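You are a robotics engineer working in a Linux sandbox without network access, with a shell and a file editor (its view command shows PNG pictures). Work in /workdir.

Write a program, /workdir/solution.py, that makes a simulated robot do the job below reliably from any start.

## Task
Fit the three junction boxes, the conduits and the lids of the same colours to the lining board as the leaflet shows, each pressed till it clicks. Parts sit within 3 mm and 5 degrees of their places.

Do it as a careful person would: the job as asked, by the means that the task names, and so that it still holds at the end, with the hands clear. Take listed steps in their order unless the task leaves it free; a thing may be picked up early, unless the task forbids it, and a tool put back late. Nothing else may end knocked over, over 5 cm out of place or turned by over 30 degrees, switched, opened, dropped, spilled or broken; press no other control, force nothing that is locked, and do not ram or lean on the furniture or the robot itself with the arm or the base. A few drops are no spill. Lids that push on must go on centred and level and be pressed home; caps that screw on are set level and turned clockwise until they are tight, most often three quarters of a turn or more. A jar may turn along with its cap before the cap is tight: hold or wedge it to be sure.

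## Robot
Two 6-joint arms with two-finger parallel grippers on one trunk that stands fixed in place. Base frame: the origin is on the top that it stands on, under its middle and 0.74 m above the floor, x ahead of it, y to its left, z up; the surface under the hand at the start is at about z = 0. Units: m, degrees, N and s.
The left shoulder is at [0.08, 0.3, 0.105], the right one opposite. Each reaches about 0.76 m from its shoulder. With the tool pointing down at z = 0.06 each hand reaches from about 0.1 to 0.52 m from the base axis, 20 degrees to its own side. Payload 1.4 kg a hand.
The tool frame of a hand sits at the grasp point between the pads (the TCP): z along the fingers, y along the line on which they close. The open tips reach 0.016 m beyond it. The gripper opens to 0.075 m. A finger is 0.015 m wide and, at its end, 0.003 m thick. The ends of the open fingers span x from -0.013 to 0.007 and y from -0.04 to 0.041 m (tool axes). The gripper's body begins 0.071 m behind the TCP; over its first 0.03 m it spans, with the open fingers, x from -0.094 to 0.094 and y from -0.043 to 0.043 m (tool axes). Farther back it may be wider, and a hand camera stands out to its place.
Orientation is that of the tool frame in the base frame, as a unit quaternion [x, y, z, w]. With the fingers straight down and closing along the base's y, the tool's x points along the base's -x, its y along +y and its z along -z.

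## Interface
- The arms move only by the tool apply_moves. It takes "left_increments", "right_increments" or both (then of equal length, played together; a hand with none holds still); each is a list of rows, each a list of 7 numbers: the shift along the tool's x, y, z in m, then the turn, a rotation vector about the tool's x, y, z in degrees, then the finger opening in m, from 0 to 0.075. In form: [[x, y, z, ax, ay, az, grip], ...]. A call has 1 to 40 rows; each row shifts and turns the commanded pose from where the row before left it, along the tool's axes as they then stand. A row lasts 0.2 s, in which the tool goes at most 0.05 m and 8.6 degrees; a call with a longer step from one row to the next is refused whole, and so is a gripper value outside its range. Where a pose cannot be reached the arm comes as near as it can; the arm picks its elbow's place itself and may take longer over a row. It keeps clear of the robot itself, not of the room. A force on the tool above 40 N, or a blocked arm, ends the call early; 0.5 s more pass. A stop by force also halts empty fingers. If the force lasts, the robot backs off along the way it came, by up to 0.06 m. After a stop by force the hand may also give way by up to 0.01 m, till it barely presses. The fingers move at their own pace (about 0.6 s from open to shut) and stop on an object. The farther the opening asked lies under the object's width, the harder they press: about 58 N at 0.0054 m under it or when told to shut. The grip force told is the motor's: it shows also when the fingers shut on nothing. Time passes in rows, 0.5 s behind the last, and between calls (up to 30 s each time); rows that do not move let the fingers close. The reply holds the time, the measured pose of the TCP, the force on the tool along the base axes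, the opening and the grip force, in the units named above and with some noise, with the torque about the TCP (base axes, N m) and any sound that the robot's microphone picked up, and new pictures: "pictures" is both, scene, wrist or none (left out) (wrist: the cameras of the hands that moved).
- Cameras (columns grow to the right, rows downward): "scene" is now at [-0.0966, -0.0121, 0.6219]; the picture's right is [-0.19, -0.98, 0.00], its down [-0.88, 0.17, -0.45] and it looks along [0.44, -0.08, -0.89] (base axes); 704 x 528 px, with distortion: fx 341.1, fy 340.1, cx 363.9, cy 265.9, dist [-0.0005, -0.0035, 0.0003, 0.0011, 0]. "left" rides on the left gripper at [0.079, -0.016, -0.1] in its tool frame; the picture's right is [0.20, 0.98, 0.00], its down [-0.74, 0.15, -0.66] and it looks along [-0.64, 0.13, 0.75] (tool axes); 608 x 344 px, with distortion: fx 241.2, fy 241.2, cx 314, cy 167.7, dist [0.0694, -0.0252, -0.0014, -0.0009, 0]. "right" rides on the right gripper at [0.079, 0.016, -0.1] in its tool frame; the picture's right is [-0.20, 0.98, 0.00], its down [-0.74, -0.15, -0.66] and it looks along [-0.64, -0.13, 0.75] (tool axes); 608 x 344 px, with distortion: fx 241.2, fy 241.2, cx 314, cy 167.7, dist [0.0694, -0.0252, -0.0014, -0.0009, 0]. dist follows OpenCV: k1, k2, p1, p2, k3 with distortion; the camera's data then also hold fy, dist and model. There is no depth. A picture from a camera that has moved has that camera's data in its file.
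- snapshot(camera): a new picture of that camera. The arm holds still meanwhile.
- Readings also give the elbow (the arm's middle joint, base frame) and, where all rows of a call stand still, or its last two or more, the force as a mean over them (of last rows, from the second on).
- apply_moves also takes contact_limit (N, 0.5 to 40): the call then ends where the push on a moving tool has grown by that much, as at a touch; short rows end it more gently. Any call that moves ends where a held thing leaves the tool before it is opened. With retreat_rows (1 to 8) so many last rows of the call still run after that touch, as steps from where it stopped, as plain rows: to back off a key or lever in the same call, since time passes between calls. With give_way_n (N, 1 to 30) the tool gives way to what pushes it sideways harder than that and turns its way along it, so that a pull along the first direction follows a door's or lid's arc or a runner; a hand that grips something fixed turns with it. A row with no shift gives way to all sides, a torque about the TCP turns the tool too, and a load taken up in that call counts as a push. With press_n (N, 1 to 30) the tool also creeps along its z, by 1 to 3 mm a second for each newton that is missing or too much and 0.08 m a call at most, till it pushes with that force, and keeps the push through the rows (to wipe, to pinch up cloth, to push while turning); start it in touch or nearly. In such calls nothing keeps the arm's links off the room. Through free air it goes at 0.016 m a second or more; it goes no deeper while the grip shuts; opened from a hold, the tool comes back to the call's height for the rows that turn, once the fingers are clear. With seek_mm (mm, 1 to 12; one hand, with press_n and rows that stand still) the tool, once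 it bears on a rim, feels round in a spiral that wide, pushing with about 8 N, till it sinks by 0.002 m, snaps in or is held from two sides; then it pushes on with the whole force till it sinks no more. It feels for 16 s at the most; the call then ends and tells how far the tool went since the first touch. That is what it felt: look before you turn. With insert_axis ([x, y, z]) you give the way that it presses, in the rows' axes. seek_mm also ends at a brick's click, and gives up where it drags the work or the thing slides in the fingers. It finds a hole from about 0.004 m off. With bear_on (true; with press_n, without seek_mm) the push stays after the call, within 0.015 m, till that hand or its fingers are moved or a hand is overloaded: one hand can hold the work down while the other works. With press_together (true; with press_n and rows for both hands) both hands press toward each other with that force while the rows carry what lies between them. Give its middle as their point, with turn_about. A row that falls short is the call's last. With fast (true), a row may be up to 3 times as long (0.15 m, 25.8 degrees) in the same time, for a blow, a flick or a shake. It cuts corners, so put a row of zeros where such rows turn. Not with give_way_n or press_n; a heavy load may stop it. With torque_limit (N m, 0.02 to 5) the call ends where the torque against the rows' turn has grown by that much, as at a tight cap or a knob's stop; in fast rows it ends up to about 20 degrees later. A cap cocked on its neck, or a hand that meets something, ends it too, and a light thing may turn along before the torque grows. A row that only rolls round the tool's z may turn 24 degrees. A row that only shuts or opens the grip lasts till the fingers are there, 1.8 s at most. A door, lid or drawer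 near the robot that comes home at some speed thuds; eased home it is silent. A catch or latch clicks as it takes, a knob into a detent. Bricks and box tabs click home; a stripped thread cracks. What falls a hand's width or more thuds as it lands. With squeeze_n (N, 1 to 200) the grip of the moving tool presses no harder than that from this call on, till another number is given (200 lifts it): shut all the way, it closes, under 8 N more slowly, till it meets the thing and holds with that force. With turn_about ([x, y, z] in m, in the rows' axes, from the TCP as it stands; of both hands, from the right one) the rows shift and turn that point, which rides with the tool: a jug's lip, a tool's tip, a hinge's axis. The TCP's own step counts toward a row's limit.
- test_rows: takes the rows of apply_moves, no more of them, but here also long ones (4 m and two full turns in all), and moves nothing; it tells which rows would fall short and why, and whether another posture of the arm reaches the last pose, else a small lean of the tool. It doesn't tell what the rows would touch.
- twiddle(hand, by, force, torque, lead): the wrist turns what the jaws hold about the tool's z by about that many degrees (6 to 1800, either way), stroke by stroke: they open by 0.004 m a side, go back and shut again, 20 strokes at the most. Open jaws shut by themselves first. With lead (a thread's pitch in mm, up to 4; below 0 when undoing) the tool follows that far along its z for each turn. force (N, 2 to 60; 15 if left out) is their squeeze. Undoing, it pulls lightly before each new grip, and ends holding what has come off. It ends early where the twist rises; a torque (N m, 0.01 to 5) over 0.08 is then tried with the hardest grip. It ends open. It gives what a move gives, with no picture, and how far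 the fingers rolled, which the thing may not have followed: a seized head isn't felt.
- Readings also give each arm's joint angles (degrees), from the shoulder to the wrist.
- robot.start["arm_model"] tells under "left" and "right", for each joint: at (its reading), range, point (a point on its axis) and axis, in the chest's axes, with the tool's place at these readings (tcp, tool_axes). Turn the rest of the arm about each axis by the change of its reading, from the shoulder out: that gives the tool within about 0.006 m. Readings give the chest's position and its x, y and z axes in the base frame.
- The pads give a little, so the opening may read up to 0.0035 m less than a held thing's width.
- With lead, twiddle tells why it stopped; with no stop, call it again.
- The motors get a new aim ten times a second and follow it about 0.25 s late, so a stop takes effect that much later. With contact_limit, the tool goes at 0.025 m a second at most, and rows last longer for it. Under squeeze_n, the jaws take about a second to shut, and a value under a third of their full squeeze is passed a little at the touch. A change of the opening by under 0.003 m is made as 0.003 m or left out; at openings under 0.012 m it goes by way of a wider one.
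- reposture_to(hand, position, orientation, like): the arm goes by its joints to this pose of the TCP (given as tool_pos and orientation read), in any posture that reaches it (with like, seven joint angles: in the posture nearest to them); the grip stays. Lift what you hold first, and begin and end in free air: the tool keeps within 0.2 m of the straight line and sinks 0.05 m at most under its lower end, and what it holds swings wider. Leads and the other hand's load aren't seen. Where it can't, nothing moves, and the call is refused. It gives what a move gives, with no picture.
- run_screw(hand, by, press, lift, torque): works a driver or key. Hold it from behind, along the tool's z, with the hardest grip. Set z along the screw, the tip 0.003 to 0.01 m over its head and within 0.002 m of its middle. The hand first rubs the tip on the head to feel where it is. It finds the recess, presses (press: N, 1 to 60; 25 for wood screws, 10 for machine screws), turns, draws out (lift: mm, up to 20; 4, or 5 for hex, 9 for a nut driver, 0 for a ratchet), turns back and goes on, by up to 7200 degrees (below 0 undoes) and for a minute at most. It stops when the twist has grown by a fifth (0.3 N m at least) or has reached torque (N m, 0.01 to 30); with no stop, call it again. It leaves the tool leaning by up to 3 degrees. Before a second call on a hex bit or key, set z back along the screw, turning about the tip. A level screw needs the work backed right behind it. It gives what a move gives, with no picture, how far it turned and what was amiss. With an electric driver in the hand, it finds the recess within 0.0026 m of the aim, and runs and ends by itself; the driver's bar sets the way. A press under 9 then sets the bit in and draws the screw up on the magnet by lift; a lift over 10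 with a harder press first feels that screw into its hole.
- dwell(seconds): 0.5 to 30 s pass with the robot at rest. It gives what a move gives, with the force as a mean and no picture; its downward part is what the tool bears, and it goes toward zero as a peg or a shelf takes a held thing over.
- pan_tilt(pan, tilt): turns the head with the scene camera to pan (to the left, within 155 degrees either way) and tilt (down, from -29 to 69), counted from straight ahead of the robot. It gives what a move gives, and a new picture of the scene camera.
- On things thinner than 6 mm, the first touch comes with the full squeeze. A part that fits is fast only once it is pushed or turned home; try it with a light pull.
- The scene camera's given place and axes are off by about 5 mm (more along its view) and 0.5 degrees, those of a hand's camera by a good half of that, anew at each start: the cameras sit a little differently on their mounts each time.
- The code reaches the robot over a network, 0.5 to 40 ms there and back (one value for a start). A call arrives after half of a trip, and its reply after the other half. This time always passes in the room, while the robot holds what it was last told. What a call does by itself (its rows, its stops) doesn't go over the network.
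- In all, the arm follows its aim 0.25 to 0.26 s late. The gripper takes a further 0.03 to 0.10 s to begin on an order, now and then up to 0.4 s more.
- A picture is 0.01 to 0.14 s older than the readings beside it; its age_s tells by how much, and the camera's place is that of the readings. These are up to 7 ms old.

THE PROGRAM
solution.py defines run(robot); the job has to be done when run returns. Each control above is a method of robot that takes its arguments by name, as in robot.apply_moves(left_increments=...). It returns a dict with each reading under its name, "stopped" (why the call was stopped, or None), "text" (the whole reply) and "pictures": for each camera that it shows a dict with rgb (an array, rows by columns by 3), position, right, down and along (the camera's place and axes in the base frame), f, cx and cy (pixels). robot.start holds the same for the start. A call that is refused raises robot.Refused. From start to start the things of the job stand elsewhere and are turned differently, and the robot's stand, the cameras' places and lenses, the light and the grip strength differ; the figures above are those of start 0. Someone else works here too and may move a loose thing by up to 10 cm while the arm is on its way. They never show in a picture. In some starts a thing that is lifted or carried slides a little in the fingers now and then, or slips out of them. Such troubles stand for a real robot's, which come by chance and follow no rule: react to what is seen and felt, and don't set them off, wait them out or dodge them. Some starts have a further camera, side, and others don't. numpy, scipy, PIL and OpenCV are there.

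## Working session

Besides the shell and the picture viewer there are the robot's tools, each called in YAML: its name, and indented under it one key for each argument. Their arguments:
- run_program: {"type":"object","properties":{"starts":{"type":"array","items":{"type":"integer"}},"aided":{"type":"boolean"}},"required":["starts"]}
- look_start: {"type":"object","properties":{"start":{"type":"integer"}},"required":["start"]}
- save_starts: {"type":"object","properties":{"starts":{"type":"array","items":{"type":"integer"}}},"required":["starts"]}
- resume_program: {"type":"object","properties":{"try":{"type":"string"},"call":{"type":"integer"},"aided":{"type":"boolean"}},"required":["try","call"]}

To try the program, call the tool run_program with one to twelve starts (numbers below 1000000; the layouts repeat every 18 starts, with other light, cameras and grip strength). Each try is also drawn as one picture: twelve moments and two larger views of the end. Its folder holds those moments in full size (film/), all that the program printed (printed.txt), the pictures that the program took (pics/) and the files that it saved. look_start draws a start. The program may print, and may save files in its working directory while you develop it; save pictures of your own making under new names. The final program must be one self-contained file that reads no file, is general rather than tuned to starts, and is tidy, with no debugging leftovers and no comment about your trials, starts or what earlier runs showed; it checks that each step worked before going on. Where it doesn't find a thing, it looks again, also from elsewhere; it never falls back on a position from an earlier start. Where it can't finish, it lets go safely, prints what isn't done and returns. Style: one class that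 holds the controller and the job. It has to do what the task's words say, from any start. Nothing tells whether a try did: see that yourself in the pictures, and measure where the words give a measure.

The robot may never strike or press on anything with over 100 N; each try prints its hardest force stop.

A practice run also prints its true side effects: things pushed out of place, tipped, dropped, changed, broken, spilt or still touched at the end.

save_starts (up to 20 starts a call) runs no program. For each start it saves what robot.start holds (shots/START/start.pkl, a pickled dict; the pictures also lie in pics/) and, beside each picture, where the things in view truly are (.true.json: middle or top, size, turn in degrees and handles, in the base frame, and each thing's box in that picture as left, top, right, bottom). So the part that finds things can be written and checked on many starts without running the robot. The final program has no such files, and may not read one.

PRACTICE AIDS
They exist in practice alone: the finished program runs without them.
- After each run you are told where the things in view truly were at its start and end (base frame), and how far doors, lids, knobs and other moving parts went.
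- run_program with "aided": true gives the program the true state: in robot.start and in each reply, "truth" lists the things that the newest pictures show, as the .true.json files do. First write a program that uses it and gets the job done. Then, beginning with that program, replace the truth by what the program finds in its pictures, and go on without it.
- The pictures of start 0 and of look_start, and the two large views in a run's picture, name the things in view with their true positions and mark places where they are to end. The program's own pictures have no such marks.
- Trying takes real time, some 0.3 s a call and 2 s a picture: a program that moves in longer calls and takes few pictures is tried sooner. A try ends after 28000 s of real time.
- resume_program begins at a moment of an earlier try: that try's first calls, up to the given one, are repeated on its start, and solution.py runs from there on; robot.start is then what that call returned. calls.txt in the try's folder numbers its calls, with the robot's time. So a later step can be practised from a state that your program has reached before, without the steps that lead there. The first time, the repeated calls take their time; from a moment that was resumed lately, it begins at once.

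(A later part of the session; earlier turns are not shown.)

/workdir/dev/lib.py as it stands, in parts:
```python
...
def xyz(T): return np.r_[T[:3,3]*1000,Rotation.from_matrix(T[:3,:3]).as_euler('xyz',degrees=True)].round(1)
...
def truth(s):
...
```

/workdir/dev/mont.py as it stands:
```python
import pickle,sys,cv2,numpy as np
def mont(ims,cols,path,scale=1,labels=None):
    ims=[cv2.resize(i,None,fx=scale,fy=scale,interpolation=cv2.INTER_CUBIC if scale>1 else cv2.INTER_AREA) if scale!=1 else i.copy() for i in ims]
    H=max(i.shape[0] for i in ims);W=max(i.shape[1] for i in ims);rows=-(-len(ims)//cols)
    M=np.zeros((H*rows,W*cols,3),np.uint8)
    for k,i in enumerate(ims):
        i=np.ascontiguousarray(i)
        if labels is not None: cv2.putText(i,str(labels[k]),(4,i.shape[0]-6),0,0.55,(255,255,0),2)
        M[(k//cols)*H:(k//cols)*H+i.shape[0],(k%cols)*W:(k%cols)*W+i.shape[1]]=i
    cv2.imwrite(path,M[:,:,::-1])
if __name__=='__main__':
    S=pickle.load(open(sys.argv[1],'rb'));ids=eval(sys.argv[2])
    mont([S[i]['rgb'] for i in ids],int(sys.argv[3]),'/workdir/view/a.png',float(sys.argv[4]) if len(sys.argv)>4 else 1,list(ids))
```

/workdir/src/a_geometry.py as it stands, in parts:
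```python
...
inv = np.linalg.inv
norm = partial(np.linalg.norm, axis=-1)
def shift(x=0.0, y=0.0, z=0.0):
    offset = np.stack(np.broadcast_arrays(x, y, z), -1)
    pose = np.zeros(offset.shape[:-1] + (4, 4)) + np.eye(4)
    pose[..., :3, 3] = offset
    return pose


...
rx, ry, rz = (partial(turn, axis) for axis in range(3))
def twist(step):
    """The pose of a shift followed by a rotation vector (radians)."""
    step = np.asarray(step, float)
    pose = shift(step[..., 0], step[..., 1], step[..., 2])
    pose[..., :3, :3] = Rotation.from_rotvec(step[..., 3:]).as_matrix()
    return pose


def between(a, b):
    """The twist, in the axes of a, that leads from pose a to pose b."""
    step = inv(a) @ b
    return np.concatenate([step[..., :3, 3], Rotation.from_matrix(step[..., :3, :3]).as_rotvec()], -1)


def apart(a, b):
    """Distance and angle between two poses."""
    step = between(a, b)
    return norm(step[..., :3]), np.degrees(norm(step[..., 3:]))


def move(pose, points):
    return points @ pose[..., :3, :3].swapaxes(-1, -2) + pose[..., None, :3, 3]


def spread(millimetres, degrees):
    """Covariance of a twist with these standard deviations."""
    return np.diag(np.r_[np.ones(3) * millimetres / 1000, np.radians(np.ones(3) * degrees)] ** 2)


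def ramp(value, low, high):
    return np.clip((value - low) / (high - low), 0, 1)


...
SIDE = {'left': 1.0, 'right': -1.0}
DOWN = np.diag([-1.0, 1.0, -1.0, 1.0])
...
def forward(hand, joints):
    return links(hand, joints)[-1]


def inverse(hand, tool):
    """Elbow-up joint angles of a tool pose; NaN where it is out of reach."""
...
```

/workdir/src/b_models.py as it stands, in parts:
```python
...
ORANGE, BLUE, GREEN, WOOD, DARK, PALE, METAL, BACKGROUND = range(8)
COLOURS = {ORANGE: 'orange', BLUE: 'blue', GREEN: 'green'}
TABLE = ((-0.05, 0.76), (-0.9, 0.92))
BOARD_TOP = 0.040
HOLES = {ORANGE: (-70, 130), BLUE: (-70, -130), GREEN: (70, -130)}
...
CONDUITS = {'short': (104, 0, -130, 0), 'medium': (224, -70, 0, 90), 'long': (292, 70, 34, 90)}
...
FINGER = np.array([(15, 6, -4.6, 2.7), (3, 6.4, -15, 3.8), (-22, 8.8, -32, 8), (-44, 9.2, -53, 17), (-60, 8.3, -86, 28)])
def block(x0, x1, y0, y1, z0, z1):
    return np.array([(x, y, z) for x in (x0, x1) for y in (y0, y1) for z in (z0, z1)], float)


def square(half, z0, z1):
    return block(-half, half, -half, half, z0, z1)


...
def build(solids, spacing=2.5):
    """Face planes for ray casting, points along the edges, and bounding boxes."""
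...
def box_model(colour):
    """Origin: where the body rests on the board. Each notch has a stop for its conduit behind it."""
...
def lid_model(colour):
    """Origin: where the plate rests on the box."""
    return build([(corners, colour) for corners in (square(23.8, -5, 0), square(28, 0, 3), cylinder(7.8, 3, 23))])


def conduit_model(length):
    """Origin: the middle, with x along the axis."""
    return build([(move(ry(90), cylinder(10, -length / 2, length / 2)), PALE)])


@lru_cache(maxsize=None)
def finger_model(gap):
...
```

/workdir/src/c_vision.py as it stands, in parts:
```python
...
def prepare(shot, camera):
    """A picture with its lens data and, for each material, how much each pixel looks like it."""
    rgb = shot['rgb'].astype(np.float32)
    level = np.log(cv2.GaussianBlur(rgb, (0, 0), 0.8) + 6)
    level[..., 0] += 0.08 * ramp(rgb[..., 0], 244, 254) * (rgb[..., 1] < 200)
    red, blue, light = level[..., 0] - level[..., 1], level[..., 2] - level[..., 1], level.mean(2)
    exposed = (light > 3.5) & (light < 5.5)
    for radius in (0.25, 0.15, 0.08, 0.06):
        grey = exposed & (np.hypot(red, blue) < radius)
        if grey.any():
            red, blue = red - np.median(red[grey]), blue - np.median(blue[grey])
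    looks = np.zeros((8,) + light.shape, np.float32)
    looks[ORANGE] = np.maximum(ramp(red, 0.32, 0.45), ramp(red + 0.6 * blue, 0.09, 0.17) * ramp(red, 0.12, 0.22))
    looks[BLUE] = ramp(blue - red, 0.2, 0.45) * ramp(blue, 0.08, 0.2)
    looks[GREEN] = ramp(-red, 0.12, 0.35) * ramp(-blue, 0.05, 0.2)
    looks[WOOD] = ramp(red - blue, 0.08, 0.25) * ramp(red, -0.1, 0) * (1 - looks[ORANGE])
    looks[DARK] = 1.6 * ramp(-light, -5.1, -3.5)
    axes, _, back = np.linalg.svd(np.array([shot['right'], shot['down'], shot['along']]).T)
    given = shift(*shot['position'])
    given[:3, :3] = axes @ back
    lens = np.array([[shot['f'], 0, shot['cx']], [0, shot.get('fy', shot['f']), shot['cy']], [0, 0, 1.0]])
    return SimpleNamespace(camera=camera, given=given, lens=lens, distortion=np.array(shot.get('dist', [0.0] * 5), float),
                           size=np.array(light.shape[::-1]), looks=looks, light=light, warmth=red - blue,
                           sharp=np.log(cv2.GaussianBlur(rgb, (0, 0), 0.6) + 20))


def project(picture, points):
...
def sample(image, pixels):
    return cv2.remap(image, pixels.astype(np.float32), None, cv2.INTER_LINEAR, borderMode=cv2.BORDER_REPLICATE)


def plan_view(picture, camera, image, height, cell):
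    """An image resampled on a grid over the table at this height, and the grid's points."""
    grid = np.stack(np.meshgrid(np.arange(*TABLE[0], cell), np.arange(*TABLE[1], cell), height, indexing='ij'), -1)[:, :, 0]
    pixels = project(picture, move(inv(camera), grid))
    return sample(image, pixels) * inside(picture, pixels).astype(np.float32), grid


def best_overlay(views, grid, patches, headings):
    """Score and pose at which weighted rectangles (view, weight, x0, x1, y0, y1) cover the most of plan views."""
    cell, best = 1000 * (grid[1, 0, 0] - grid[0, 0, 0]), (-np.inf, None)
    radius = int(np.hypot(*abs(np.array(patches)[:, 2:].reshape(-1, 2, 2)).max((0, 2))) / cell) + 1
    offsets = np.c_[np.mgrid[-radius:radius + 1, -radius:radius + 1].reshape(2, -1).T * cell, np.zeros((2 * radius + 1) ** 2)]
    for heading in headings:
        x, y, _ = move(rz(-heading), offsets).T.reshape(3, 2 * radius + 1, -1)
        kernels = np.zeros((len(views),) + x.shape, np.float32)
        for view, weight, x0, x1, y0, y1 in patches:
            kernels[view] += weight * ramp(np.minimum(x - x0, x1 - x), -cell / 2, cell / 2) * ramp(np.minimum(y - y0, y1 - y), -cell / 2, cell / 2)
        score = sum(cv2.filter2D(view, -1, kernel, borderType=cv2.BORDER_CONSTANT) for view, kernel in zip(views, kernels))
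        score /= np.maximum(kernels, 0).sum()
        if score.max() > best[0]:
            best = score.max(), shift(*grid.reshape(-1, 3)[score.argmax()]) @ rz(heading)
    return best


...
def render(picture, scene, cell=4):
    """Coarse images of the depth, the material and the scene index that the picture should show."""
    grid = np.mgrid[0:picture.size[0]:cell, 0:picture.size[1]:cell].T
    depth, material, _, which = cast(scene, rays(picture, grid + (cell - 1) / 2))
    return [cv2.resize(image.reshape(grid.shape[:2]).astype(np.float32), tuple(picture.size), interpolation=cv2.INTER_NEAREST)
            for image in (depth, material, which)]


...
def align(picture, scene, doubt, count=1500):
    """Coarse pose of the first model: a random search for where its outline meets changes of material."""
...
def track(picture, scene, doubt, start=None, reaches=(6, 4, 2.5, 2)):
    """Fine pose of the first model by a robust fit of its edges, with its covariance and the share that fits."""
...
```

View /workdir/view/a.png

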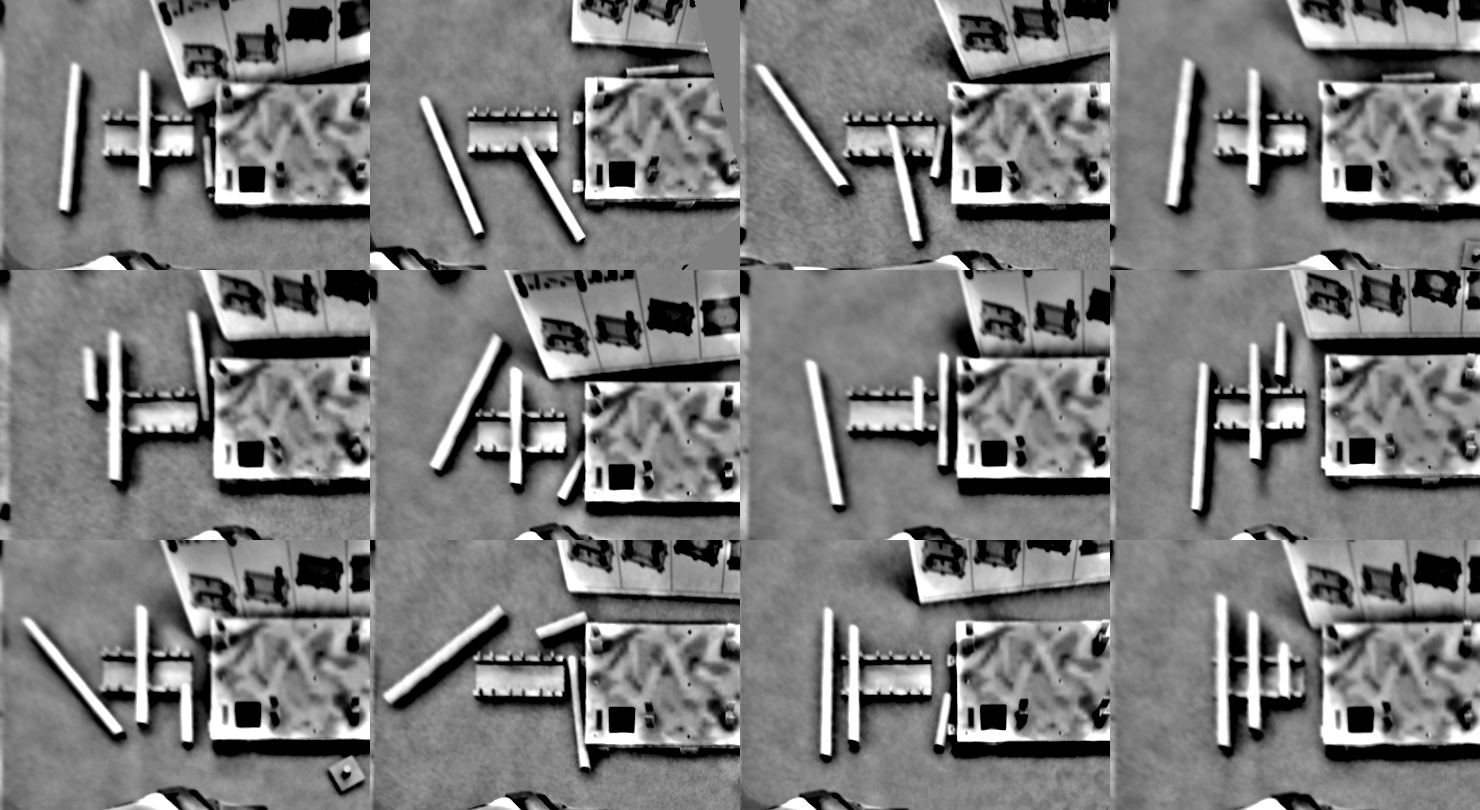

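```bash
cd /workdir/src; cat > /tmp/p.py <<'E'
s=open('c_vision.py').read()
a=s.index('def plan_view');b=s.index('def best_overlay')
s=s[:a]+'''def plan_view(pictures, height, cell, area=TABLE):
    """A grid over the table at this height, and a function that resamples one image a picture on it."""
    grid = np.stack(np.meshgrid(np.arange(*area[0], cell), np.arange(*area[1], cell), height, indexing='ij'), -1)[:, :, 0]
    pixels = [project(picture, move(inv(picture.pose), grid)) for picture in pictures]
    off_centre = np.array([abs(2 * at / picture.size - 1).max(-1) for picture, at in zip(pictures, pixels)])

    def resample(images):
        layers = np.array([sample(image.astype(np.float32), at) for image, at in zip(images, pixels)])
        return np.take_along_axis(layers, off_centre.argmin(0)[None], 0)[0] * (off_centre.min(0) < 0.99)

    return grid, resample


'''+s[b:]
open('c_vision.py','w').write(s)
s=open('a_geometry.py').read()
s=s.replace('''def ramp(''','''def carried(doubt, frame):
    """A twist covariance given in `frame` (a pose in some body), as it shows at the body's origin."""
    slopes = between(np.eye(4), frame @ twist(1e-5 * np.eye(6)) @ inv(frame)).T / 1e-5
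    return slopes @ doubt @ slopes.T


def ramp(''')
open('a_geometry.py','w').write(s)
s=open('b_models.py').read()
a=s.index('@lru_cache')
s=s[:a]+'''def stand_model():
    """The arms' feet and shoulders and the camera mast, in the base frame."""
    solids = [block(-200, 25, -25, 25, 0, 600), square(45, 0, 35)]
    for y in (-300, 300):
        solids += [block(15, 105, y - 45, y + 45, 0, 170), block(22, 98, y - 102, y + 102, 0, 8)]
    return build([(corners, DARK) for corners in solids], 50)


def finger_sections(gap):
    return np.array([[(front, 0, z), (front, thick, z), (0.7 * back + 0.3 * front, 0.8 * thick, z), (back, 0, z)]
                     for z, front, back, thick in FINGER]) + (0, gap / 2, 0)


@lru_cache(maxsize=None)
def finger_model(gap):
    rings = finger_sections(gap)
    return build([(np.vstack(pair) * (1, side, 1), DARK) for pair in zip(rings, rings[1:]) for side in (-1, 1)])


PALM = build([(block(-96, 7, -70, 70, -130, -60), DARK)], 50)


def hand_spheres(hand, gap):
    """Centres and radii of spheres that cover a hand, in the tool's frame."""
    rings = finger_sections(1000 * gap)
    rings = np.vstack([np.linspace(a, b, 3, endpoint=False) for a, b in zip(rings, rings[1:])] + [rings[-1:]])
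    finger = np.concatenate([rings, (rings[:, 1:3] + rings[:, 2:]) / 2], 1).reshape(-1, 3)
    spheres = [(*point, 0) for point in np.vstack([finger, finger * (1, -1, 1)])]
    spheres += [(x, y, -84, 22) for x in (-76, -44, -12) for y in (-24, 0, 24)] + [(-44, 0, z, 33) for z in (-115, -145, -175)]
    spheres += [(79, -16 * SIDE[hand], -106, 20), (48, -10 * SIDE[hand], -108, 16), (18, 0, -108, 16)]
    return np.array(spheres) / 1000


def clearance(things, points, radii, most=0.03):
    """The least distance from each set of spheres to the table and to the things' bounding boxes."""
    radii = np.broadcast_to(radii, points.shape[:-1]).ravel()
    gaps = np.minimum(points[..., 2].ravel() - radii, most)
    for thing in things:
        local, (low, high) = move(inv(thing.pose), points.reshape(-1, 3)), thing.model.bounds.swapaxes(0, 1)
        near = np.flatnonzero(np.maximum(low.min(0) - local, local - high.max(0)).max(1) < gaps + radii)
        for a, b in zip(low, high):
            out = np.maximum(a - local[near], local[near] - b)
            gaps[near] = np.minimum(gaps[near], norm(np.maximum(out, 0)) + np.minimum(out.max(1), 0) - radii[near])
    return gaps.reshape(points.shape[:-1]).min(-1)


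def grasp_poses(floor, headings, tilts, places=(0,)):
    """Tool poses in a part's frame with the pads over `places` along x and the lowest fingertip corner at `floor`."""
    poses = []
    for turned in (rz(heading) @ ry(-tilt) @ DOWN for heading in headings for tilt in tilts):
        lowest = move(turned, finger_sections(0)[:, ::3].reshape(-1, 3))[:, 2].min()
        x, y, _ = move(turned, np.array([-1.5, 0, 10]))[0]
        poses += [shift((place - x) / 1000, -y / 1000, (floor - lowest) / 1000) @ turned for place in places]
    return np.array(poses)


def make_parts():
    """The parts in the leaflet's order. `alike` lists the turns that leave a part the same."""
    tilts, parts = np.arange(-24, 49, 8), []
    for colour, (x, y) in HOLES.items():
        parts.append(dict(name=COLOURS[colour] + ' box', kind='box', material=colour, model=box_model(colour), width=0.056,
                          seat=shift(x / 1000, y / 1000), rest=0.012, hover=0.052, alike=rz([0]),
                          grasps=grasp_poses(3.5, (0, 90, 180, 270), tilts)))
    for name, (length, x, y, heading) in CONDUITS.items():
        places = np.arange(-(length // 2 - 20) // 12 * 12 + 12, length / 2 - 20, 12)
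        parts.append(dict(name=name + ' conduit', kind='conduit', material=PALE, model=conduit_model(length), width=0.020,
                          seat=shift(x / 1000, y / 1000, 0.0225) @ rz(heading), rest=0.010, hover=0.040, length=length / 1000,
                          alike=(rz([[0], [180]]) @ rx(np.arange(-30, 31, 10))).reshape(-1, 4, 4),
                          grasps=grasp_poses(-7, (0,), tilts[1:-1], places)))
    for colour, (x, y) in HOLES.items():
        parts.append(dict(name=COLOURS[colour] + ' lid', kind='lid', material=colour, model=lid_model(colour), width=0.0156,
                          seat=shift(x / 1000, y / 1000, 0.041), rest=0.005, hover=0.040, alike=rz([0, 90, 180, 270]),
                          grasps=grasp_poses(6, range(0, 90, 15), tilts)))
    return [SimpleNamespace(pose=None, doubt=None, holder=None, grasp=None, fitted=False, **part) for part in parts]


'''
open('b_models.py','w').write(s)
E
python3 /tmp/p.py
cat > d_head.py <<'E'
# ---------------------------------------------------------------- the job

WIDEST = 0.075
TUCKED, PARKED = (-15, 85, 70, 0, 0), (38, 50, 75, 0, 0)
FRICTION = np.array([0.2, 0.65, -0.7, 0.7, 0.5, 0.45])
# The errors of a camera's place: joint offsets, base offset, offset on the hand, and a part that changes with posture.
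LOCAL = spread(1.0, 0.25)
ARM_DOUBT = np.diag(np.r_[np.square([2, 2.5, 2.5, 3.5, 2.5, 3.5]), np.square([0.006, 0.006, 0.002]),
                          spread(6, 0.7).diagonal(), LOCAL.diagonal()])
HEAD_DOUBT = np.diag(np.r_[np.zeros(9), spread((4, 4, 7), 0.5).diagonal(), LOCAL.diagonal()])
ON_TABLE = spread((8, 8, 0.3), (0.1, 0.1, 8))
FIXED = spread(0.01, 0.001)


class Fitter:
    """Finds the parts, carries them to the board, presses them home and checks them."""

    def __init__(self, robot):
        self.robot, self.reply = robot, robot.start
        self.aim = {hand: self.reading(hand) for hand in SIDE}
        self.opening = dict.fromkeys(SIDE, WIDEST)
        self.mount = {hand: inv(self.aim[hand]) @ prepare(robot.start['pictures'][hand], hand).given for hand in SIDE}
        self.fingers = {hand: SimpleNamespace(pose=inv(self.mount[hand]), doubt=spread(2.2, 0.35)) for hand in SIDE}
        self.error = {camera: np.zeros(21) for camera in ('scene', *SIDE)}
        self.doubt = {'scene': HEAD_DOUBT, 'left': ARM_DOUBT, 'right': ARM_DOUBT}
        self.last_place = dict.fromkeys(self.error, np.eye(4))
        self.calibrated, self.working = set(), None
        self.board, self.rack, self.leaflet, self.stand = (
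            SimpleNamespace(name=name, model=model(), pose=None, doubt=ON_TABLE, holder=None)
            for name, model in (('board', board_model), ('rack', rack_model), ('leaflet', leaflet_model), ('stand', stand_model)))
        self.stand.pose = np.eye(4)
        self.parts = make_parts()

    # ------------------------------------------------------------ where things are

    def reading(self, hand):
        turned = Rotation.from_quat(self.reply[hand + '_orientation']).as_rotvec()
        return twist(np.r_[self.reply[hand + '_tool_pos'], turned])

    def joints(self, hand):
        return inverse(hand, self.reading(hand))

    def camera_pose(self, camera, given, error):
        """Where a camera that is read to be at `given` truly is, with these errors."""
        offset = twist(error[..., 9:15] + error[..., 15:])
        if camera not in SIDE:
            return given @ offset
        joints = inverse(camera, given @ inv(self.mount[camera])) + error[..., :6]
        return shift(*error[..., 6:9].T) @ forward(camera, joints) @ offset @ self.mount[camera]

    def tool_offset(self, hand):
        error = self.error[hand]
        return twist(error[9:15] + error[15:]) @ self.mount[hand] @ self.fingers[hand].pose

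    def tool_pose(self, hand, joints=None):
        """The true pose of the tool at these joint readings."""
        joints, error = self.joints(hand) if joints is None else joints, self.error[hand]
        return shift(*error[6:9]) @ forward(hand, joints + error[:6]) @ self.tool_offset(hand)

    def joints_for(self, hand, tool):
        """The joint readings at which the tool truly has this pose."""
        error = self.error[hand]
        return inverse(hand, shift(*-error[6:9]) @ tool @ inv(self.tool_offset(hand))) - error[:6]

    def standing(self, without=None):
        """Everything whose place is known and that no hand holds."""
        return [thing for thing in (self.board, self.rack, self.leaflet, self.stand, *self.parts)
                if thing.pose is not None and thing.holder is None and thing is not without]

    def load(self, hand):
        return next((part for part in self.parts if part.holder == hand), None)

    # ------------------------------------------------------------ looking

    def take_picture(self, camera, reply=None):
        picture = prepare((reply or self.robot.snapshot(camera=camera))['pictures'][camera], camera)
        distance, angle = apart(self.last_place[camera], picture.given)
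        kept = np.r_[np.ones(15), np.full(6, 0.9 * np.exp(-distance / 0.08 - angle / 15))]
        self.error[camera], self.doubt[camera] = self.error[camera] * kept, self.doubt[camera] * np.outer(kept, kept)
        self.doubt[camera][15:, 15:] += (1 - kept[-1] ** 2) * LOCAL
        self.last_place[camera] = picture.given
        picture.pose = self.camera_pose(camera, picture.given, self.error[camera])
        return picture

    def scene(self, picture, without=None):
        """The models that may hide something in this picture."""
        scene, hand = [(thing.model, inv(picture.pose) @ thing.pose) for thing in self.standing(without)], picture.camera
        if hand in SIDE:
            tool, part = self.fingers[hand].pose, self.load(hand)
            scene += [(finger_model(round(1000 * self.reply[hand + '_finger_gap'])), tool), (PALM, tool)]
            if part is not None and part is not without:
                scene.append((part.model, tool @ inv(part.grasp)))
        return scene

    def sight(self, picture, thing, turns=rz([0]), least=0.45):
        """Fit a standing thing's model to a picture, and correct both its pose and the camera's by what is seen."""
        camera = picture.camera
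        error, doubt = self.error[camera], self.doubt[camera]
        expected = inv(self.camera_pose(camera, picture.given, error + np.r_[np.zeros((1, 21)), 1e-5 * np.eye(21)])) @ thing.pose
        slopes = between(expected[0], expected[1:]).T / 1e-5
        total, others = slopes @ doubt @ slopes.T + thing.doubt, self.scene(picture, thing)
        rough = align(picture, [(thing.model, expected[0])] + others, total)
        fits = [track(picture, [(thing.model, expected[0] @ guess)] + others, carried(total, inv(guess)), rough @ guess)
                for guess in turns]
        best = int(np.argmax([found.fit for found in fits]))
        found, guess = fits[best], turns[best]
        if found.fit < least or found.count < 40:
            return False
        gain, pose = doubt @ slopes.T @ inv(total), thing.pose
        for _ in range(3):
            miss = between(inv(self.camera_pose(camera, picture.given, error)) @ pose, found.pose @ inv(guess))
            error, pose = error + gain @ miss, pose @ twist(thing.doubt @ inv(total) @ miss)
        self.error[camera], self.doubt[camera] = error, doubt - gain @ (total - carried(found.doubt, guess)) @ gain.T
        thing.pose, picture.pose = pose @ guess, self.camera_pose(camera, picture.given, error)
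        return True

E
cat > e_survey.py <<'E'
    # ------------------------------------------------------------ finding things

    def survey(self):
        """Park both arms and find everything loose with the head camera."""
        self.park()
        pictures = [self.take_picture('scene', self.robot.pan_tilt(pan=pan, tilt=55)) for pan in (38, -38, 0)]
        if self.board.pose is None and not self.find_board(pictures):
            return False
        for picture in pictures:
            picture.pose = self.camera_pose('scene', picture.given, self.error['scene'])
        self.find_furniture(pictures)
        loose = [part for part in self.parts if not part.fitted]
        for part in loose:
            part.pose = None
        for colour in COLOURS:
            self.find_coloured(pictures, [part for part in loose if part.material == colour])
        self.find_conduits(pictures, [part for part in loose if part.kind == 'conduit'])
        return True

    @staticmethod
    def best_picture(pictures, thing):
        return max(pictures, key=lambda picture: (lambda at: at[2] / norm(at))((inv(picture.pose) @ thing.pose)[:3, 3]))

    def find_board(self, pictures):
        """The board is a wooden rectangle with three holes and a coloured label beside each."""
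        grid, resample = plan_view(pictures, BOARD_TOP, 0.006)
        patches = [(WOOD, -1, -135, 135, -220, 220), (WOOD, 2, -115, 115, -200, 200)]
        for colour, (x, y) in HOLES.items():
            label = np.sign(y) * 173
            patches += [(WOOD, -3, x - 24, x + 24, y - 24, y + 24), (colour, 20, x - 20, x + 20, label - 6, label + 6)]
        views = [resample([picture.looks[material] for picture in pictures]) for material in range(WOOD + 1)]
        self.board.pose = best_overlay(views, grid, patches, range(0, 360, 5))[1]
        self.board.doubt = spread((12, 12, 0.01), (0.001, 0.001, 3))
        if not self.sight(pictures[-1], self.board):
            self.board.pose = None
            return False
        self.board.doubt = FIXED
        return True

    def hidden(self, pictures, resample, things):
        """Plan view of where these things cover the table."""
        return resample([render(picture, [(thing.model, inv(picture.pose) @ thing.pose) for thing in things], 2)[2] >= 0
                         for picture in pictures])

    def find_furniture(self, pictures):
        """The leaflet is told by its lower row of drawings, the rack as the wood that is left over."""
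        drawings = [(0, 2, -100, -47, 115, 187), (0, 2, -97, -47, 15, 90), (0, 2, -83, -28, -90, -10), (0, 2, -97, -30, -192, -110)]
        known = [self.board]
        for thing, height, patches in ((self.leaflet, 0.06, drawings + [(0, -1, -120, 10, -215, 215)]),
                                       (self.rack, 0.012, [(0, 2, -42, 42, -88, 88), (0, -1, -60, 60, -105, 105)])):
            grid, resample = plan_view(pictures, height, 0.004)
            wood = resample([picture.looks[WOOD] for picture in pictures]) * (1 - self.hidden(pictures, resample, known))
            score, pose = best_overlay([wood], grid, patches, range(-45, 46, 3))
            if score > 0.3:
                thing.pose, thing.doubt = shift(z=-height) @ pose, spread((4, 4, 0.1), (0.1, 0.1, 1.5))
                self.sight(self.best_picture(pictures, thing), thing, least=0.3)
                known.append(thing)

    def find_coloured(self, pictures, parts):
        """Give the blobs of one colour to the parts whose outlines cover them best."""
        parts, cell = list(parts), 0.002
        grid, resample = plan_view(pictures, 0.0, cell)
        while parts:
            colour = parts[0].material
            own = resample([picture.looks[colour] for picture in pictures])
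            other = resample([picture.looks[:WOOD].sum(0) for picture in pictures]) - own
            claimed = [thing for thing in self.standing() if thing is self.leaflet or getattr(thing, 'material', None) == colour]
            evidence = (2 * own - 1 + other) * (1 - self.hidden(pictures, resample, claimed))
            _, _, stats, centres = cv2.connectedComponentsWithStats((evidence > 0).astype(np.uint8))
            choices = []
            for column, row in centres[1:][stats[1:, cv2.CC_STAT_AREA] * cell ** 2 > 0.001].astype(int):
                spot = SimpleNamespace(pose=shift(*grid[row, column]))
                eye = self.best_picture(pictures, spot).pose[:3, 3]
                window = np.s_[max(row - 60, 0):row + 60, max(column - 60, 0):column + 60]
                for part in parts:
                    for pose in spot.pose @ rz(np.arange(0, 90, 10)) @ shift(z=part.rest):
                        corners = move(pose, part.model.corners)
                        shadow = (eye + (corners - eye) * eye[2] / (eye[2] - corners[:, 2:]))[:, :2]
                        middle, outline = shadow.mean(0), np.zeros((101, 101), np.float32)
                        cv2.fillConvexPoly(outline, cv2.convexHull(((shadow - middle) / cell + 50.5)[:, ::-1].astype(np.int32)), 1)
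                        score = cv2.filter2D(evidence[window], -1, outline, borderType=cv2.BORDER_CONSTANT)
                        if score.max() > 0.4 * outline.sum():
                            offset = (grid[window].reshape(-1, 3)[score.argmax(), :2] - middle) * (1 - pose[2, 3] / eye[2])
                            choices.append((score.max(), part, shift(*offset) @ pose))
            if not choices:
                return
            _, part, part.pose = max(choices, key=lambda choice: choice[0])
            part.doubt = spread((3, 3, 0.3), (0.1, 0.1, 6))
            self.sight(self.best_picture(pictures, part), part, rz([0, 90, 180, 270] if part.kind == 'box' else [0]), 0.3)
            part.doubt = ON_TABLE
            parts = [other for other in parts if other is not part]

    def find_conduits(self, pictures, parts):
        """Conduits are grey ridges that are lighter than the table beside them; the longest is taken first."""
        height, cell = 0.016, 0.003
        grid, resample = plan_view(pictures, height, cell)
        light = resample([picture.light for picture in pictures])
        ridge = cv2.morphologyEx(light, cv2.MORPH_TOPHAT, cv2.getStructuringElement(cv2.MORPH_ELLIPSE, (11, 11)))
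        grey = 1 - resample([np.minimum(picture.looks[:WOOD + 1].sum(0), 1) for picture in pictures])
        on_rack = self.hidden(pictures, resample, [thing for thing in self.standing() if thing is self.rack])
        covered = self.hidden(pictures, resample, [thing for thing in self.standing(self.rack)])
        evidence = (2 * np.maximum(ramp(ridge, 0.03, 0.15), on_rack) * grey - 1) * (1 - covered) - 0.2 * covered
        evidence[(light == 0) | (grid[..., 0] > 0.68)] = -1
        for part in sorted(parts, key=lambda part: -part.length):
            half = 500 * part.length
            patches = [(0, 1, -half, half, -4, 4), (1, -0.5, half + 5, half + 35, -4, 4), (1, -0.5, -half - 35, -half - 5, -4, 4)]
            score, pose = best_overlay([evidence, np.maximum(evidence, 0)], grid, patches, range(0, 180, 3))
            part.score = score
            if score > 0.15:
                local = move(inv(pose), grid)
                evidence[(abs(local[..., 0]) < part.length / 2 + 0.01) & (abs(local[..., 1]) < 0.012)] = -0.5
                part.pose = pose
                self.lay_down(part, self.best_picture(pictures, part).pose[:3, 3], 0.005)

    def lay_down(self, part, eye, above):
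        """Slide a conduit along the lines of sight till it rests on the table or the rack."""
        places = np.linspace(-0.5, 0.5, 41) * part.length
        seen = move(part.pose, np.outer(places, (1, 0, 0)))
        heights = np.full(len(places), part.rest)
        for _ in range(2):
            points = eye + (seen - eye) * ((heights + above - eye[2]) / (seen[:, 2] - eye[2]))[:, None]
            props = np.full(len(places), part.rest)
            if self.rack.pose is not None:
                x, y, _ = abs(move(inv(self.rack.pose), points)).T
                props += (y < 0.088) * (x < 0.04) * np.where(x > 0.024, 0.012, 0.003)
            slopes = np.linspace(-0.25, 0.25, 101)
            middles = (props - np.outer(slopes, places)).max(1)
            best = np.argmin(middles + 1e-4 * abs(slopes))
            heights = middles[best] + slopes[best] * places
        along = points[-1] - points[0]
        part.pose = shift(*points[20, :2], heights[20]) @ rz(np.degrees(np.arctan2(along[1], along[0]))) @ ry(-np.degrees(slopes[best]))
        part.doubt = spread((8, 6, 4), (0.01, 3, 3)) if props.max() > part.rest else spread((8, 6, 0.7), (0.01, 0.5, 3))

E
cd ../dev; cat > t13.py <<'E'
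from lib import *
class Fake:
    def __init__(s,n):
        s.start=pickle.load(open(f'../shots/{n%18}/start.pkl','rb'));s.S=survey(n)
    def pan_tilt(s,pan,tilt): return {'pictures':{'scene':s.S[0 if pan==0 else 1 if pan<0 else 2]}}
Fitter.park=lambda s:None
def check(F,n):
    out=[]
    T=truth(n)
    for t in F.parts+[F.leaflet]:
        nm={'box':'junction box','lid':'box lid'}.get(getattr(t,'kind',''),t.name)
        if t.pose is None: out.append(t.name+' MISSING');continue
        c=[x for x in T if x['name']==nm]
        if not c: continue
        x=min(c,key=lambda x:norm(np.array(x['centre'][:2])-t.pose[:2,3]));d=(t.pose[:3,3]-x['centre'])*1000;yaw=xyz(t.pose)[5]-x['yaw']
        if 'conduit' in nm: yaw=(yaw+(0 if nm[0]=='s' else 90))%180-90;out.append('%s %.0f,%.0f,%.0f/%.0f(%.2f)'%(nm[0],*d,yaw,t.score))
        elif nm=='junction box': out.append('%.0f,%.0f/%.0f'%(*d[:2],(yaw+180)%360-180))
        else: out.append('%.0f,%.0f/%.0f'%(*d[:2],(yaw+45)%90-45))
    return ' | '.join(out)
if __name__=='__main__':
  for n in eval(sys.argv[1]):
    F=Fitter(Fake(n));t0=time.time();F.survey()
    print(n,'%.0fs'%(time.time()-t0),check(F,n),'rack',xyz(inv(F.board.pose)@F.rack.pose)[[0,1,5]],flush=True)
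    pickle.dump({t.name:(t.pose,t.doubt) for t in F.standing()},open(f'/tmp/world{n}.pkl','wb'))
E
export OMP_NUM_THREADS=1; python3 t13.py 'range(18,27)' > /tmp/o1 2>&1 & python3 t13.py 'range(27,36)' > /tmp/o2 2>&1; wait; cat /tmp/o1 /tmp/o2
```

```text
Traceback (most recent call last):
ValueError: not enough values to unpack (expected 2, got 0)

During handling of the above exception, another exception occurred:

Traceback (most recent call last):
  File "/workdir/dev/t13.py", line 23, in <module>
    print(n,'%.0fs'%(time.time()-t0),check(F,n),'rack',xyz(inv(F.board.pose)@F.rack.pose)[[0,1,5]],flush=True)
                                                           ~~~^^^^^^^^^^^^^^
numpy.linalg.LinAlgError: 0-dimensional array given. Array must be at least two-dimensional
Traceback (most recent call last):
ValueError: not enough values to unpack (expected 2, got 0)

During handling of the above exception, another exception occurred:

Traceback (most recent call last):
  File "/workdir/dev/t13.py", line 23, in <module>
    print(n,'%.0fs'%(time.time()-t0),check(F,n),'rack',xyz(inv(F.board.pose)@F.rack.pose)[[0,1,5]],flush=True)
                                                           ~~~^^^^^^^^^^^^^^
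numpy.linalg.LinAlgError: 0-dimensional array given. Array must be at least two-dimensional
```

```bash
cd /workdir/src; python3 - <<'E'
s=open('b_models.py').read()
s=s.replace("solids = [block(-200, 25, -25, 25, 0, 600), square(45, 0, 35)]","solids = [np.vstack([square(25, 0, 1), square(25, 449, 450) - (175, 0, 0)]), square(45, 0, 35)]")
open('b_models.py','w').write(s)
E
cd ../dev; export OMP_NUM_THREADS=1; python3 t13.py 'range(18,27)' > /tmp/o1 2>&1 & python3 t13.py 'range(27,36)' > /tmp/o2 2>&1; wait; cat /tmp/o1 /tmp/o2 | tail -30
```

```text
18 8s 188,1067/-2 | 10,7/2 | 10,8/89 | s 10,13,0/-1(0.99) | m -4,6,0/2(1.00) | l 3,6,1/2(1.00) | 499,1212/-41 | 10,6/0 | green lid MISSING | 6,12/0 rack [ 27.4 343.    0.9]
19 8s 105,1096/-160 | 2,6/92 | 1,6/88 | s 4,8,-2/-3(0.97) | m -1,1,0/0(1.00) | l 1,4,0/0(1.00) | 523,1057/17 | 3,4/-4 | 4,5/1 | -0,7/0 rack [ 31.9 342.3   0.8]
20 8s -3,1/89 | -6,3/86 | -4,1/90 | s 72,-555,0/87(0.76) | m -401,452,-12/-72(0.45) | l -415,-1307,0/-82(0.40) | -3,0/-0 | -3,1/0 | -6,3/-7 | -192,499/4 rack [ 239.1 -175.5  -12.1]
21 7s 135,949/117 | -3,0/91 | -5,2/90 | s -343,518,-2/-85(0.93) | m 1,-1,0/0(1.00) | l 2,-3,0/1(1.00) | 245,1324/-5 | -3,-1/1 | -2,1/-2 | 1,-0/0 rack [ 31.  342.5   0.3]
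22 7s 256,1101/14 | 1,-7/90 | -2,-4/94 | s 9,-4,0/-4(0.99) | m 7,-5,0/-0(1.00) | l 11,6,0/-1(1.00) | 115,1298/-3 | 2,-8/-2 | -2,-5/-1 rack [ 35.  343.    0.7]
23 7s 211,1003/75 | -4,1/88 | -3,3/92 | s 1,-3,0/4(0.97) | m 2,-1,1/-1(0.99) | l 5,-2,0/1(1.00) | 12,78/18 | -1,2/-2 | -2,-0/-2 | 144,-486/-15 rack [ 35.9 340.   -0.1]
24 7s 518,911/-176 | -6,0/86 | -2,0/90 | s 4,1,0/-3(0.96) | m 4,-4,0/0(1.00) | l 5,-3,0/0(1.00) | -13,-186/45 | 1,-0/-2 | -0,0/-0 | 3,-3/-0 rack [ 30.1 340.5   0.2]
25 7s 182,939/-90 | -10,13/2 | -10,9/86 | s -14,-2,0/2(1.00) | m -21,-2,0/3(0.97) | l -1,16,-12/0(1.00) | -5,12/2 | 3,11/7 | -2,13/14 | -5,12/-1 rack [ 26.8 313.4  -3.4]
26 7s 323,958/138 | -3,5/92 | green box MISSING | s -4,-0,0/-3(0.98) | m -2,-1,0/0(1.00) | l 11,14,-12/0(1.00) | -102,0/-12 | 1,2/-1 | -1,5/-1 | -1,4/1 rack [ 35.1 318.5  -3.4]
27 8s 123,947/89 | -5,-6/174 | -2,-0/83 | s 3,-7,0/5(1.00) | m -39,-4,0/2(0.65) | l 4,-6,0/1(1.00) | 440,1181/1 | -1,-3/0 | -2,-1/-6 | 3,-7/-2 rack [ 32.  342.6  -0.6]
28 8s -5,3/91 | -4,4/-2 | green box MISSING | s -269,-1224,0/-62(0.59) | m 349,-315,-12/84(0.21) | l -318,-998,0/-79(0.44) | -0,2/-1 | -1,4/2 | -3,2/-2 | -200,322/-9 rack [444.8 121.2   0.3]
29 8s 106,984/130 | -6,0/91 | -8,1/95 | s -1,-8,0/1(1.00) | m -0,-11,0/-1(0.99) | l -4,-13,0/3(0.98) | 515,985/41 | -5,-0/-0 | -6,4/1 | 0,-2/-0 rack [ 34.6 322.6  -1.1]
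30 7s 330,980/-91 | blue box MISSING | green box MISSING | s -13,-12,0/-3(0.99) | m -10,-14,0/0(1.00) | l -6,-12,0/1(1.00) | -6,10/-1 | -9,10/-1 | -13,2/4 | -8,0/-1 rack [ 34.1 332.9  -0.1]
31 8s 1,6/91 | 1,8/97 | 2,6/91 | s -478,-1070,0/83(0.82) | m -100,123,-12/0(0.54) | l -305,346,0/-74(0.44) | 5,6/0 | 3,6/-0 | 3,6/1 | -217,384/-3 rack [274.  -51.9  -6.2]
32 8s 143,955/34 | 2,-7/93 | -5,-6/97 | s 7,-6,-6/-10(1.00) | m 7,-10,0/0(1.00) | l 10,-0,0/-1(1.00) | 548,841/-20 | 2,-7/-1 | -4,-6/-1 | 5,-8/0 rack [ 38.3 347.7   1.2]
33 7s 283,1073/-153 | 5,-6/92 | 3,-3/2 | s 7,1,0/-4(0.99) | m 11,0,0/0(1.00) | l 9,1,0/0(1.00) | 438,1296/43 | 6,-4/-1 | 7,-7/4 rack [ 34.8 341.   -1.9]
34 8s 178,929/-128 | -6,-3/90 | -5,2/89 | s 1,0,0/3(0.97) | m 1,2,-2/-1(0.95) | l 1,-1,0/0(1.00) | 421,1079/30 | -2,2/0 | -3,2/2 | -2,-4/-1 rack [ 33.5 338.9   0. ]
35 7s 150,983/15 | 1,-0/87 | -2,-0/95 | s 6,0,0/2(0.99) | m 13,6,-12/0(1.00) | l 1,-4,0/1(1.00) | 56,1118/-8 | -0,-0/2 | 1,0/-1 | 4,1/0 rack [ 33.6 317.3  -0.9]
```

```bash
cd /workdir/src; python3 - <<'E'
s=open('b_models.py').read()
s=s.replace("""    for colour, (x, y) in HOLES.items():
        solids.append((block(x - 20""","""    solids += [(block(-115, 115, y - 20, y + 20, -40, -15), WOOD) for y in (-180, 0, 180)]
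    for colour, (x, y) in HOLES.items():
        solids.append((block(x - 20""")
s=s.replace("TABLE = ((-0.05, 0.76), (-0.9, 0.92))","TABLE = ((-0.05, 0.74), (-0.9, 0.92))")
open('b_models.py','w').write(s)
s=open('c_vision.py').read()
s=s.replace("""    looks[BLUE] =""","""    looks[ORANGE] *= ramp(-blue - 0.25 * red, 0, 0.06)
    looks[BLUE] =""")
s=s.replace("(1 - looks[ORANGE])","ramp(-blue - 0.25 * red, -0.06, 0) * (1 - looks[ORANGE])")
open('c_vision.py','w').write(s)
s=open('e_survey.py').read()
s=s.replace("""            wood = resample([picture.looks[WOOD] for picture in pictures]) * (1 - self.hidden(pictures, resample, known))
""","""            wood = resample([ramp(picture.warmth, 0.2, 0.32) * picture.looks[WOOD] for picture in pictures])
            wood *= 1 - self.hidden(pictures, resample, known)
""")
s=s.replace("""            other = resample([picture.looks[:WOOD].sum(0) for picture in pictures]) - own
""","""            unclear = resample([np.maximum(picture.looks[:WOOD].sum(0), ramp(-picture.light, -3.6, -3.2)) for picture in pictures])
""").replace("(2 * own - 1 + other)","(own - 1 + unclear)")
open('e_survey.py','w').write(s)
E
cd ../dev; export OMP_NUM_THREADS=1; python3 t13.py 'range(18,27)' > /tmp/o1 2>&1 & python3 t13.py 'range(27,36)' > /tmp/o2 2>&1; wait; cat /tmp/o1 /tmp/o2 | tail -30
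```

```text
18 7s 8,8/-93 | 10,6/92 | 11,7/89 | s 10,10,0/-1(0.99) | m -4,6,0/2(1.00) | l 6,9,1/-2(0.99) | 11,6/1 | 10,6/0 | green lid MISSING | 6,10/-3 rack [ 27.5 340.7   0.6]
Traceback (most recent call last):
  File "/workdir/dev/t13.py", line 23, in <module>
    print(n,'%.0fs'%(time.time()-t0),check(F,n),'rack',xyz(inv(F.board.pose)@F.rack.pose)[[0,1,5]],flush=True)
                                                           ~~~~~~~~~~~~~~~~~^~~~~~~~~~~~
ValueError: matmul: Input operand 1 does not have enough dimensions (has 0, gufunc core with signature (n?,k),(k,m?)->(n?,m?) requires 1)
27 8s -2,-3/91 | -5,-6/174 | -4,-0/84 | s 3,-7,0/5(1.00) | m -39,-4,0/2(0.62) | l 4,-6,0/1(1.00) | -3,-4/-0 | -4,-2/0 | -4,-1/-6 | 3,-7/-2 rack [ 32.1 342.7   0.1]
28 7s -4,4/91 | -3,5/90 | green box MISSING | s -194,-867,0/-80(0.87) | m -2,-1,0/0(1.00) | l -2,-0,0/-1(0.99) | 1,3/-1 | 0,4/2 | -3,3/-3 | -1,2/-0 rack [ 29.4 337.5  -0. ]
29 8s -3,2/91 | -3,3/91 | -4,3/94 | s -1,-2,0/4(0.99) | m -3,-2,0/2(0.99) | l -2,-2,0/0(1.00) | -1,1/-2 | -3,3/0 | -4,2/1 | 0,1/-0 rack [ 34.4 341.8  -0.1]
30 6s orange box MISSING | -13,8/119 | green box MISSING | s -13,-9,0/-3(0.99) | m -10,-11,0/0(1.00) | l -9,-9,0/1(1.00) | -6,10/-0 | -7,12/-1 | -13,7/5 | leaflet MISSING rack [ 32.1 332.9   0.2]
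31 8s 2,4/91 | -0,7/97 | 1,5/91 | s -6,-1,0/5(1.00) | m -4,2,0/0(1.00) | l -4,1,0/1(1.00) | 1,4/1 | 1,5/-0 | 2,4/2 | -2,4/0 rack [ 30.5 338.8   0. ]
32 8s -3,-4/92 | -0,-6/94 | -5,-5/96 | s 11,-3,-6/-6(1.00) | m 7,-10,0/0(1.00) | l 10,-3,0/-1(1.00) | -3,-8/2 | 1,-6/-0 | -4,-5/-1 | 10,-8/-3 rack [ 37.  347.4  -0.1]
33 8s 7,-4/89 | 5,-2/93 | 3,-0/92 | s -339,824,0/-4(0.75) | m 167,-423,-12/78(0.67) | l -370,-723,0/-75(0.46) | 6,-3/-1 | 7,-3/-1 | 7,-3/4 rack [242.1 -86.3 -12. ]
34 9s -5,-0/88 | -7,-2/90 | -5,2/89 | s -483,-1024,0/-27(0.97) | m 1,2,-2/-1(0.95) | l -2,-4,0/0(1.00) | -2,2/-0 | -2,3/0 | -3,2/2 | -2,-4/-1 rack [ 33.5 339.1   0.1]
35 8s -1,-1/-94 | -1,3/86 | -2,-0/95 | s 6,0,0/2(0.99) | m 13,6,-12/0(1.00) | l 1,-4,0/1(1.00) | -0,1/2 | -1,1/2 | 1,1/-0 | 4,1/0 rack [ 33.8 317.4  -0.1]
```

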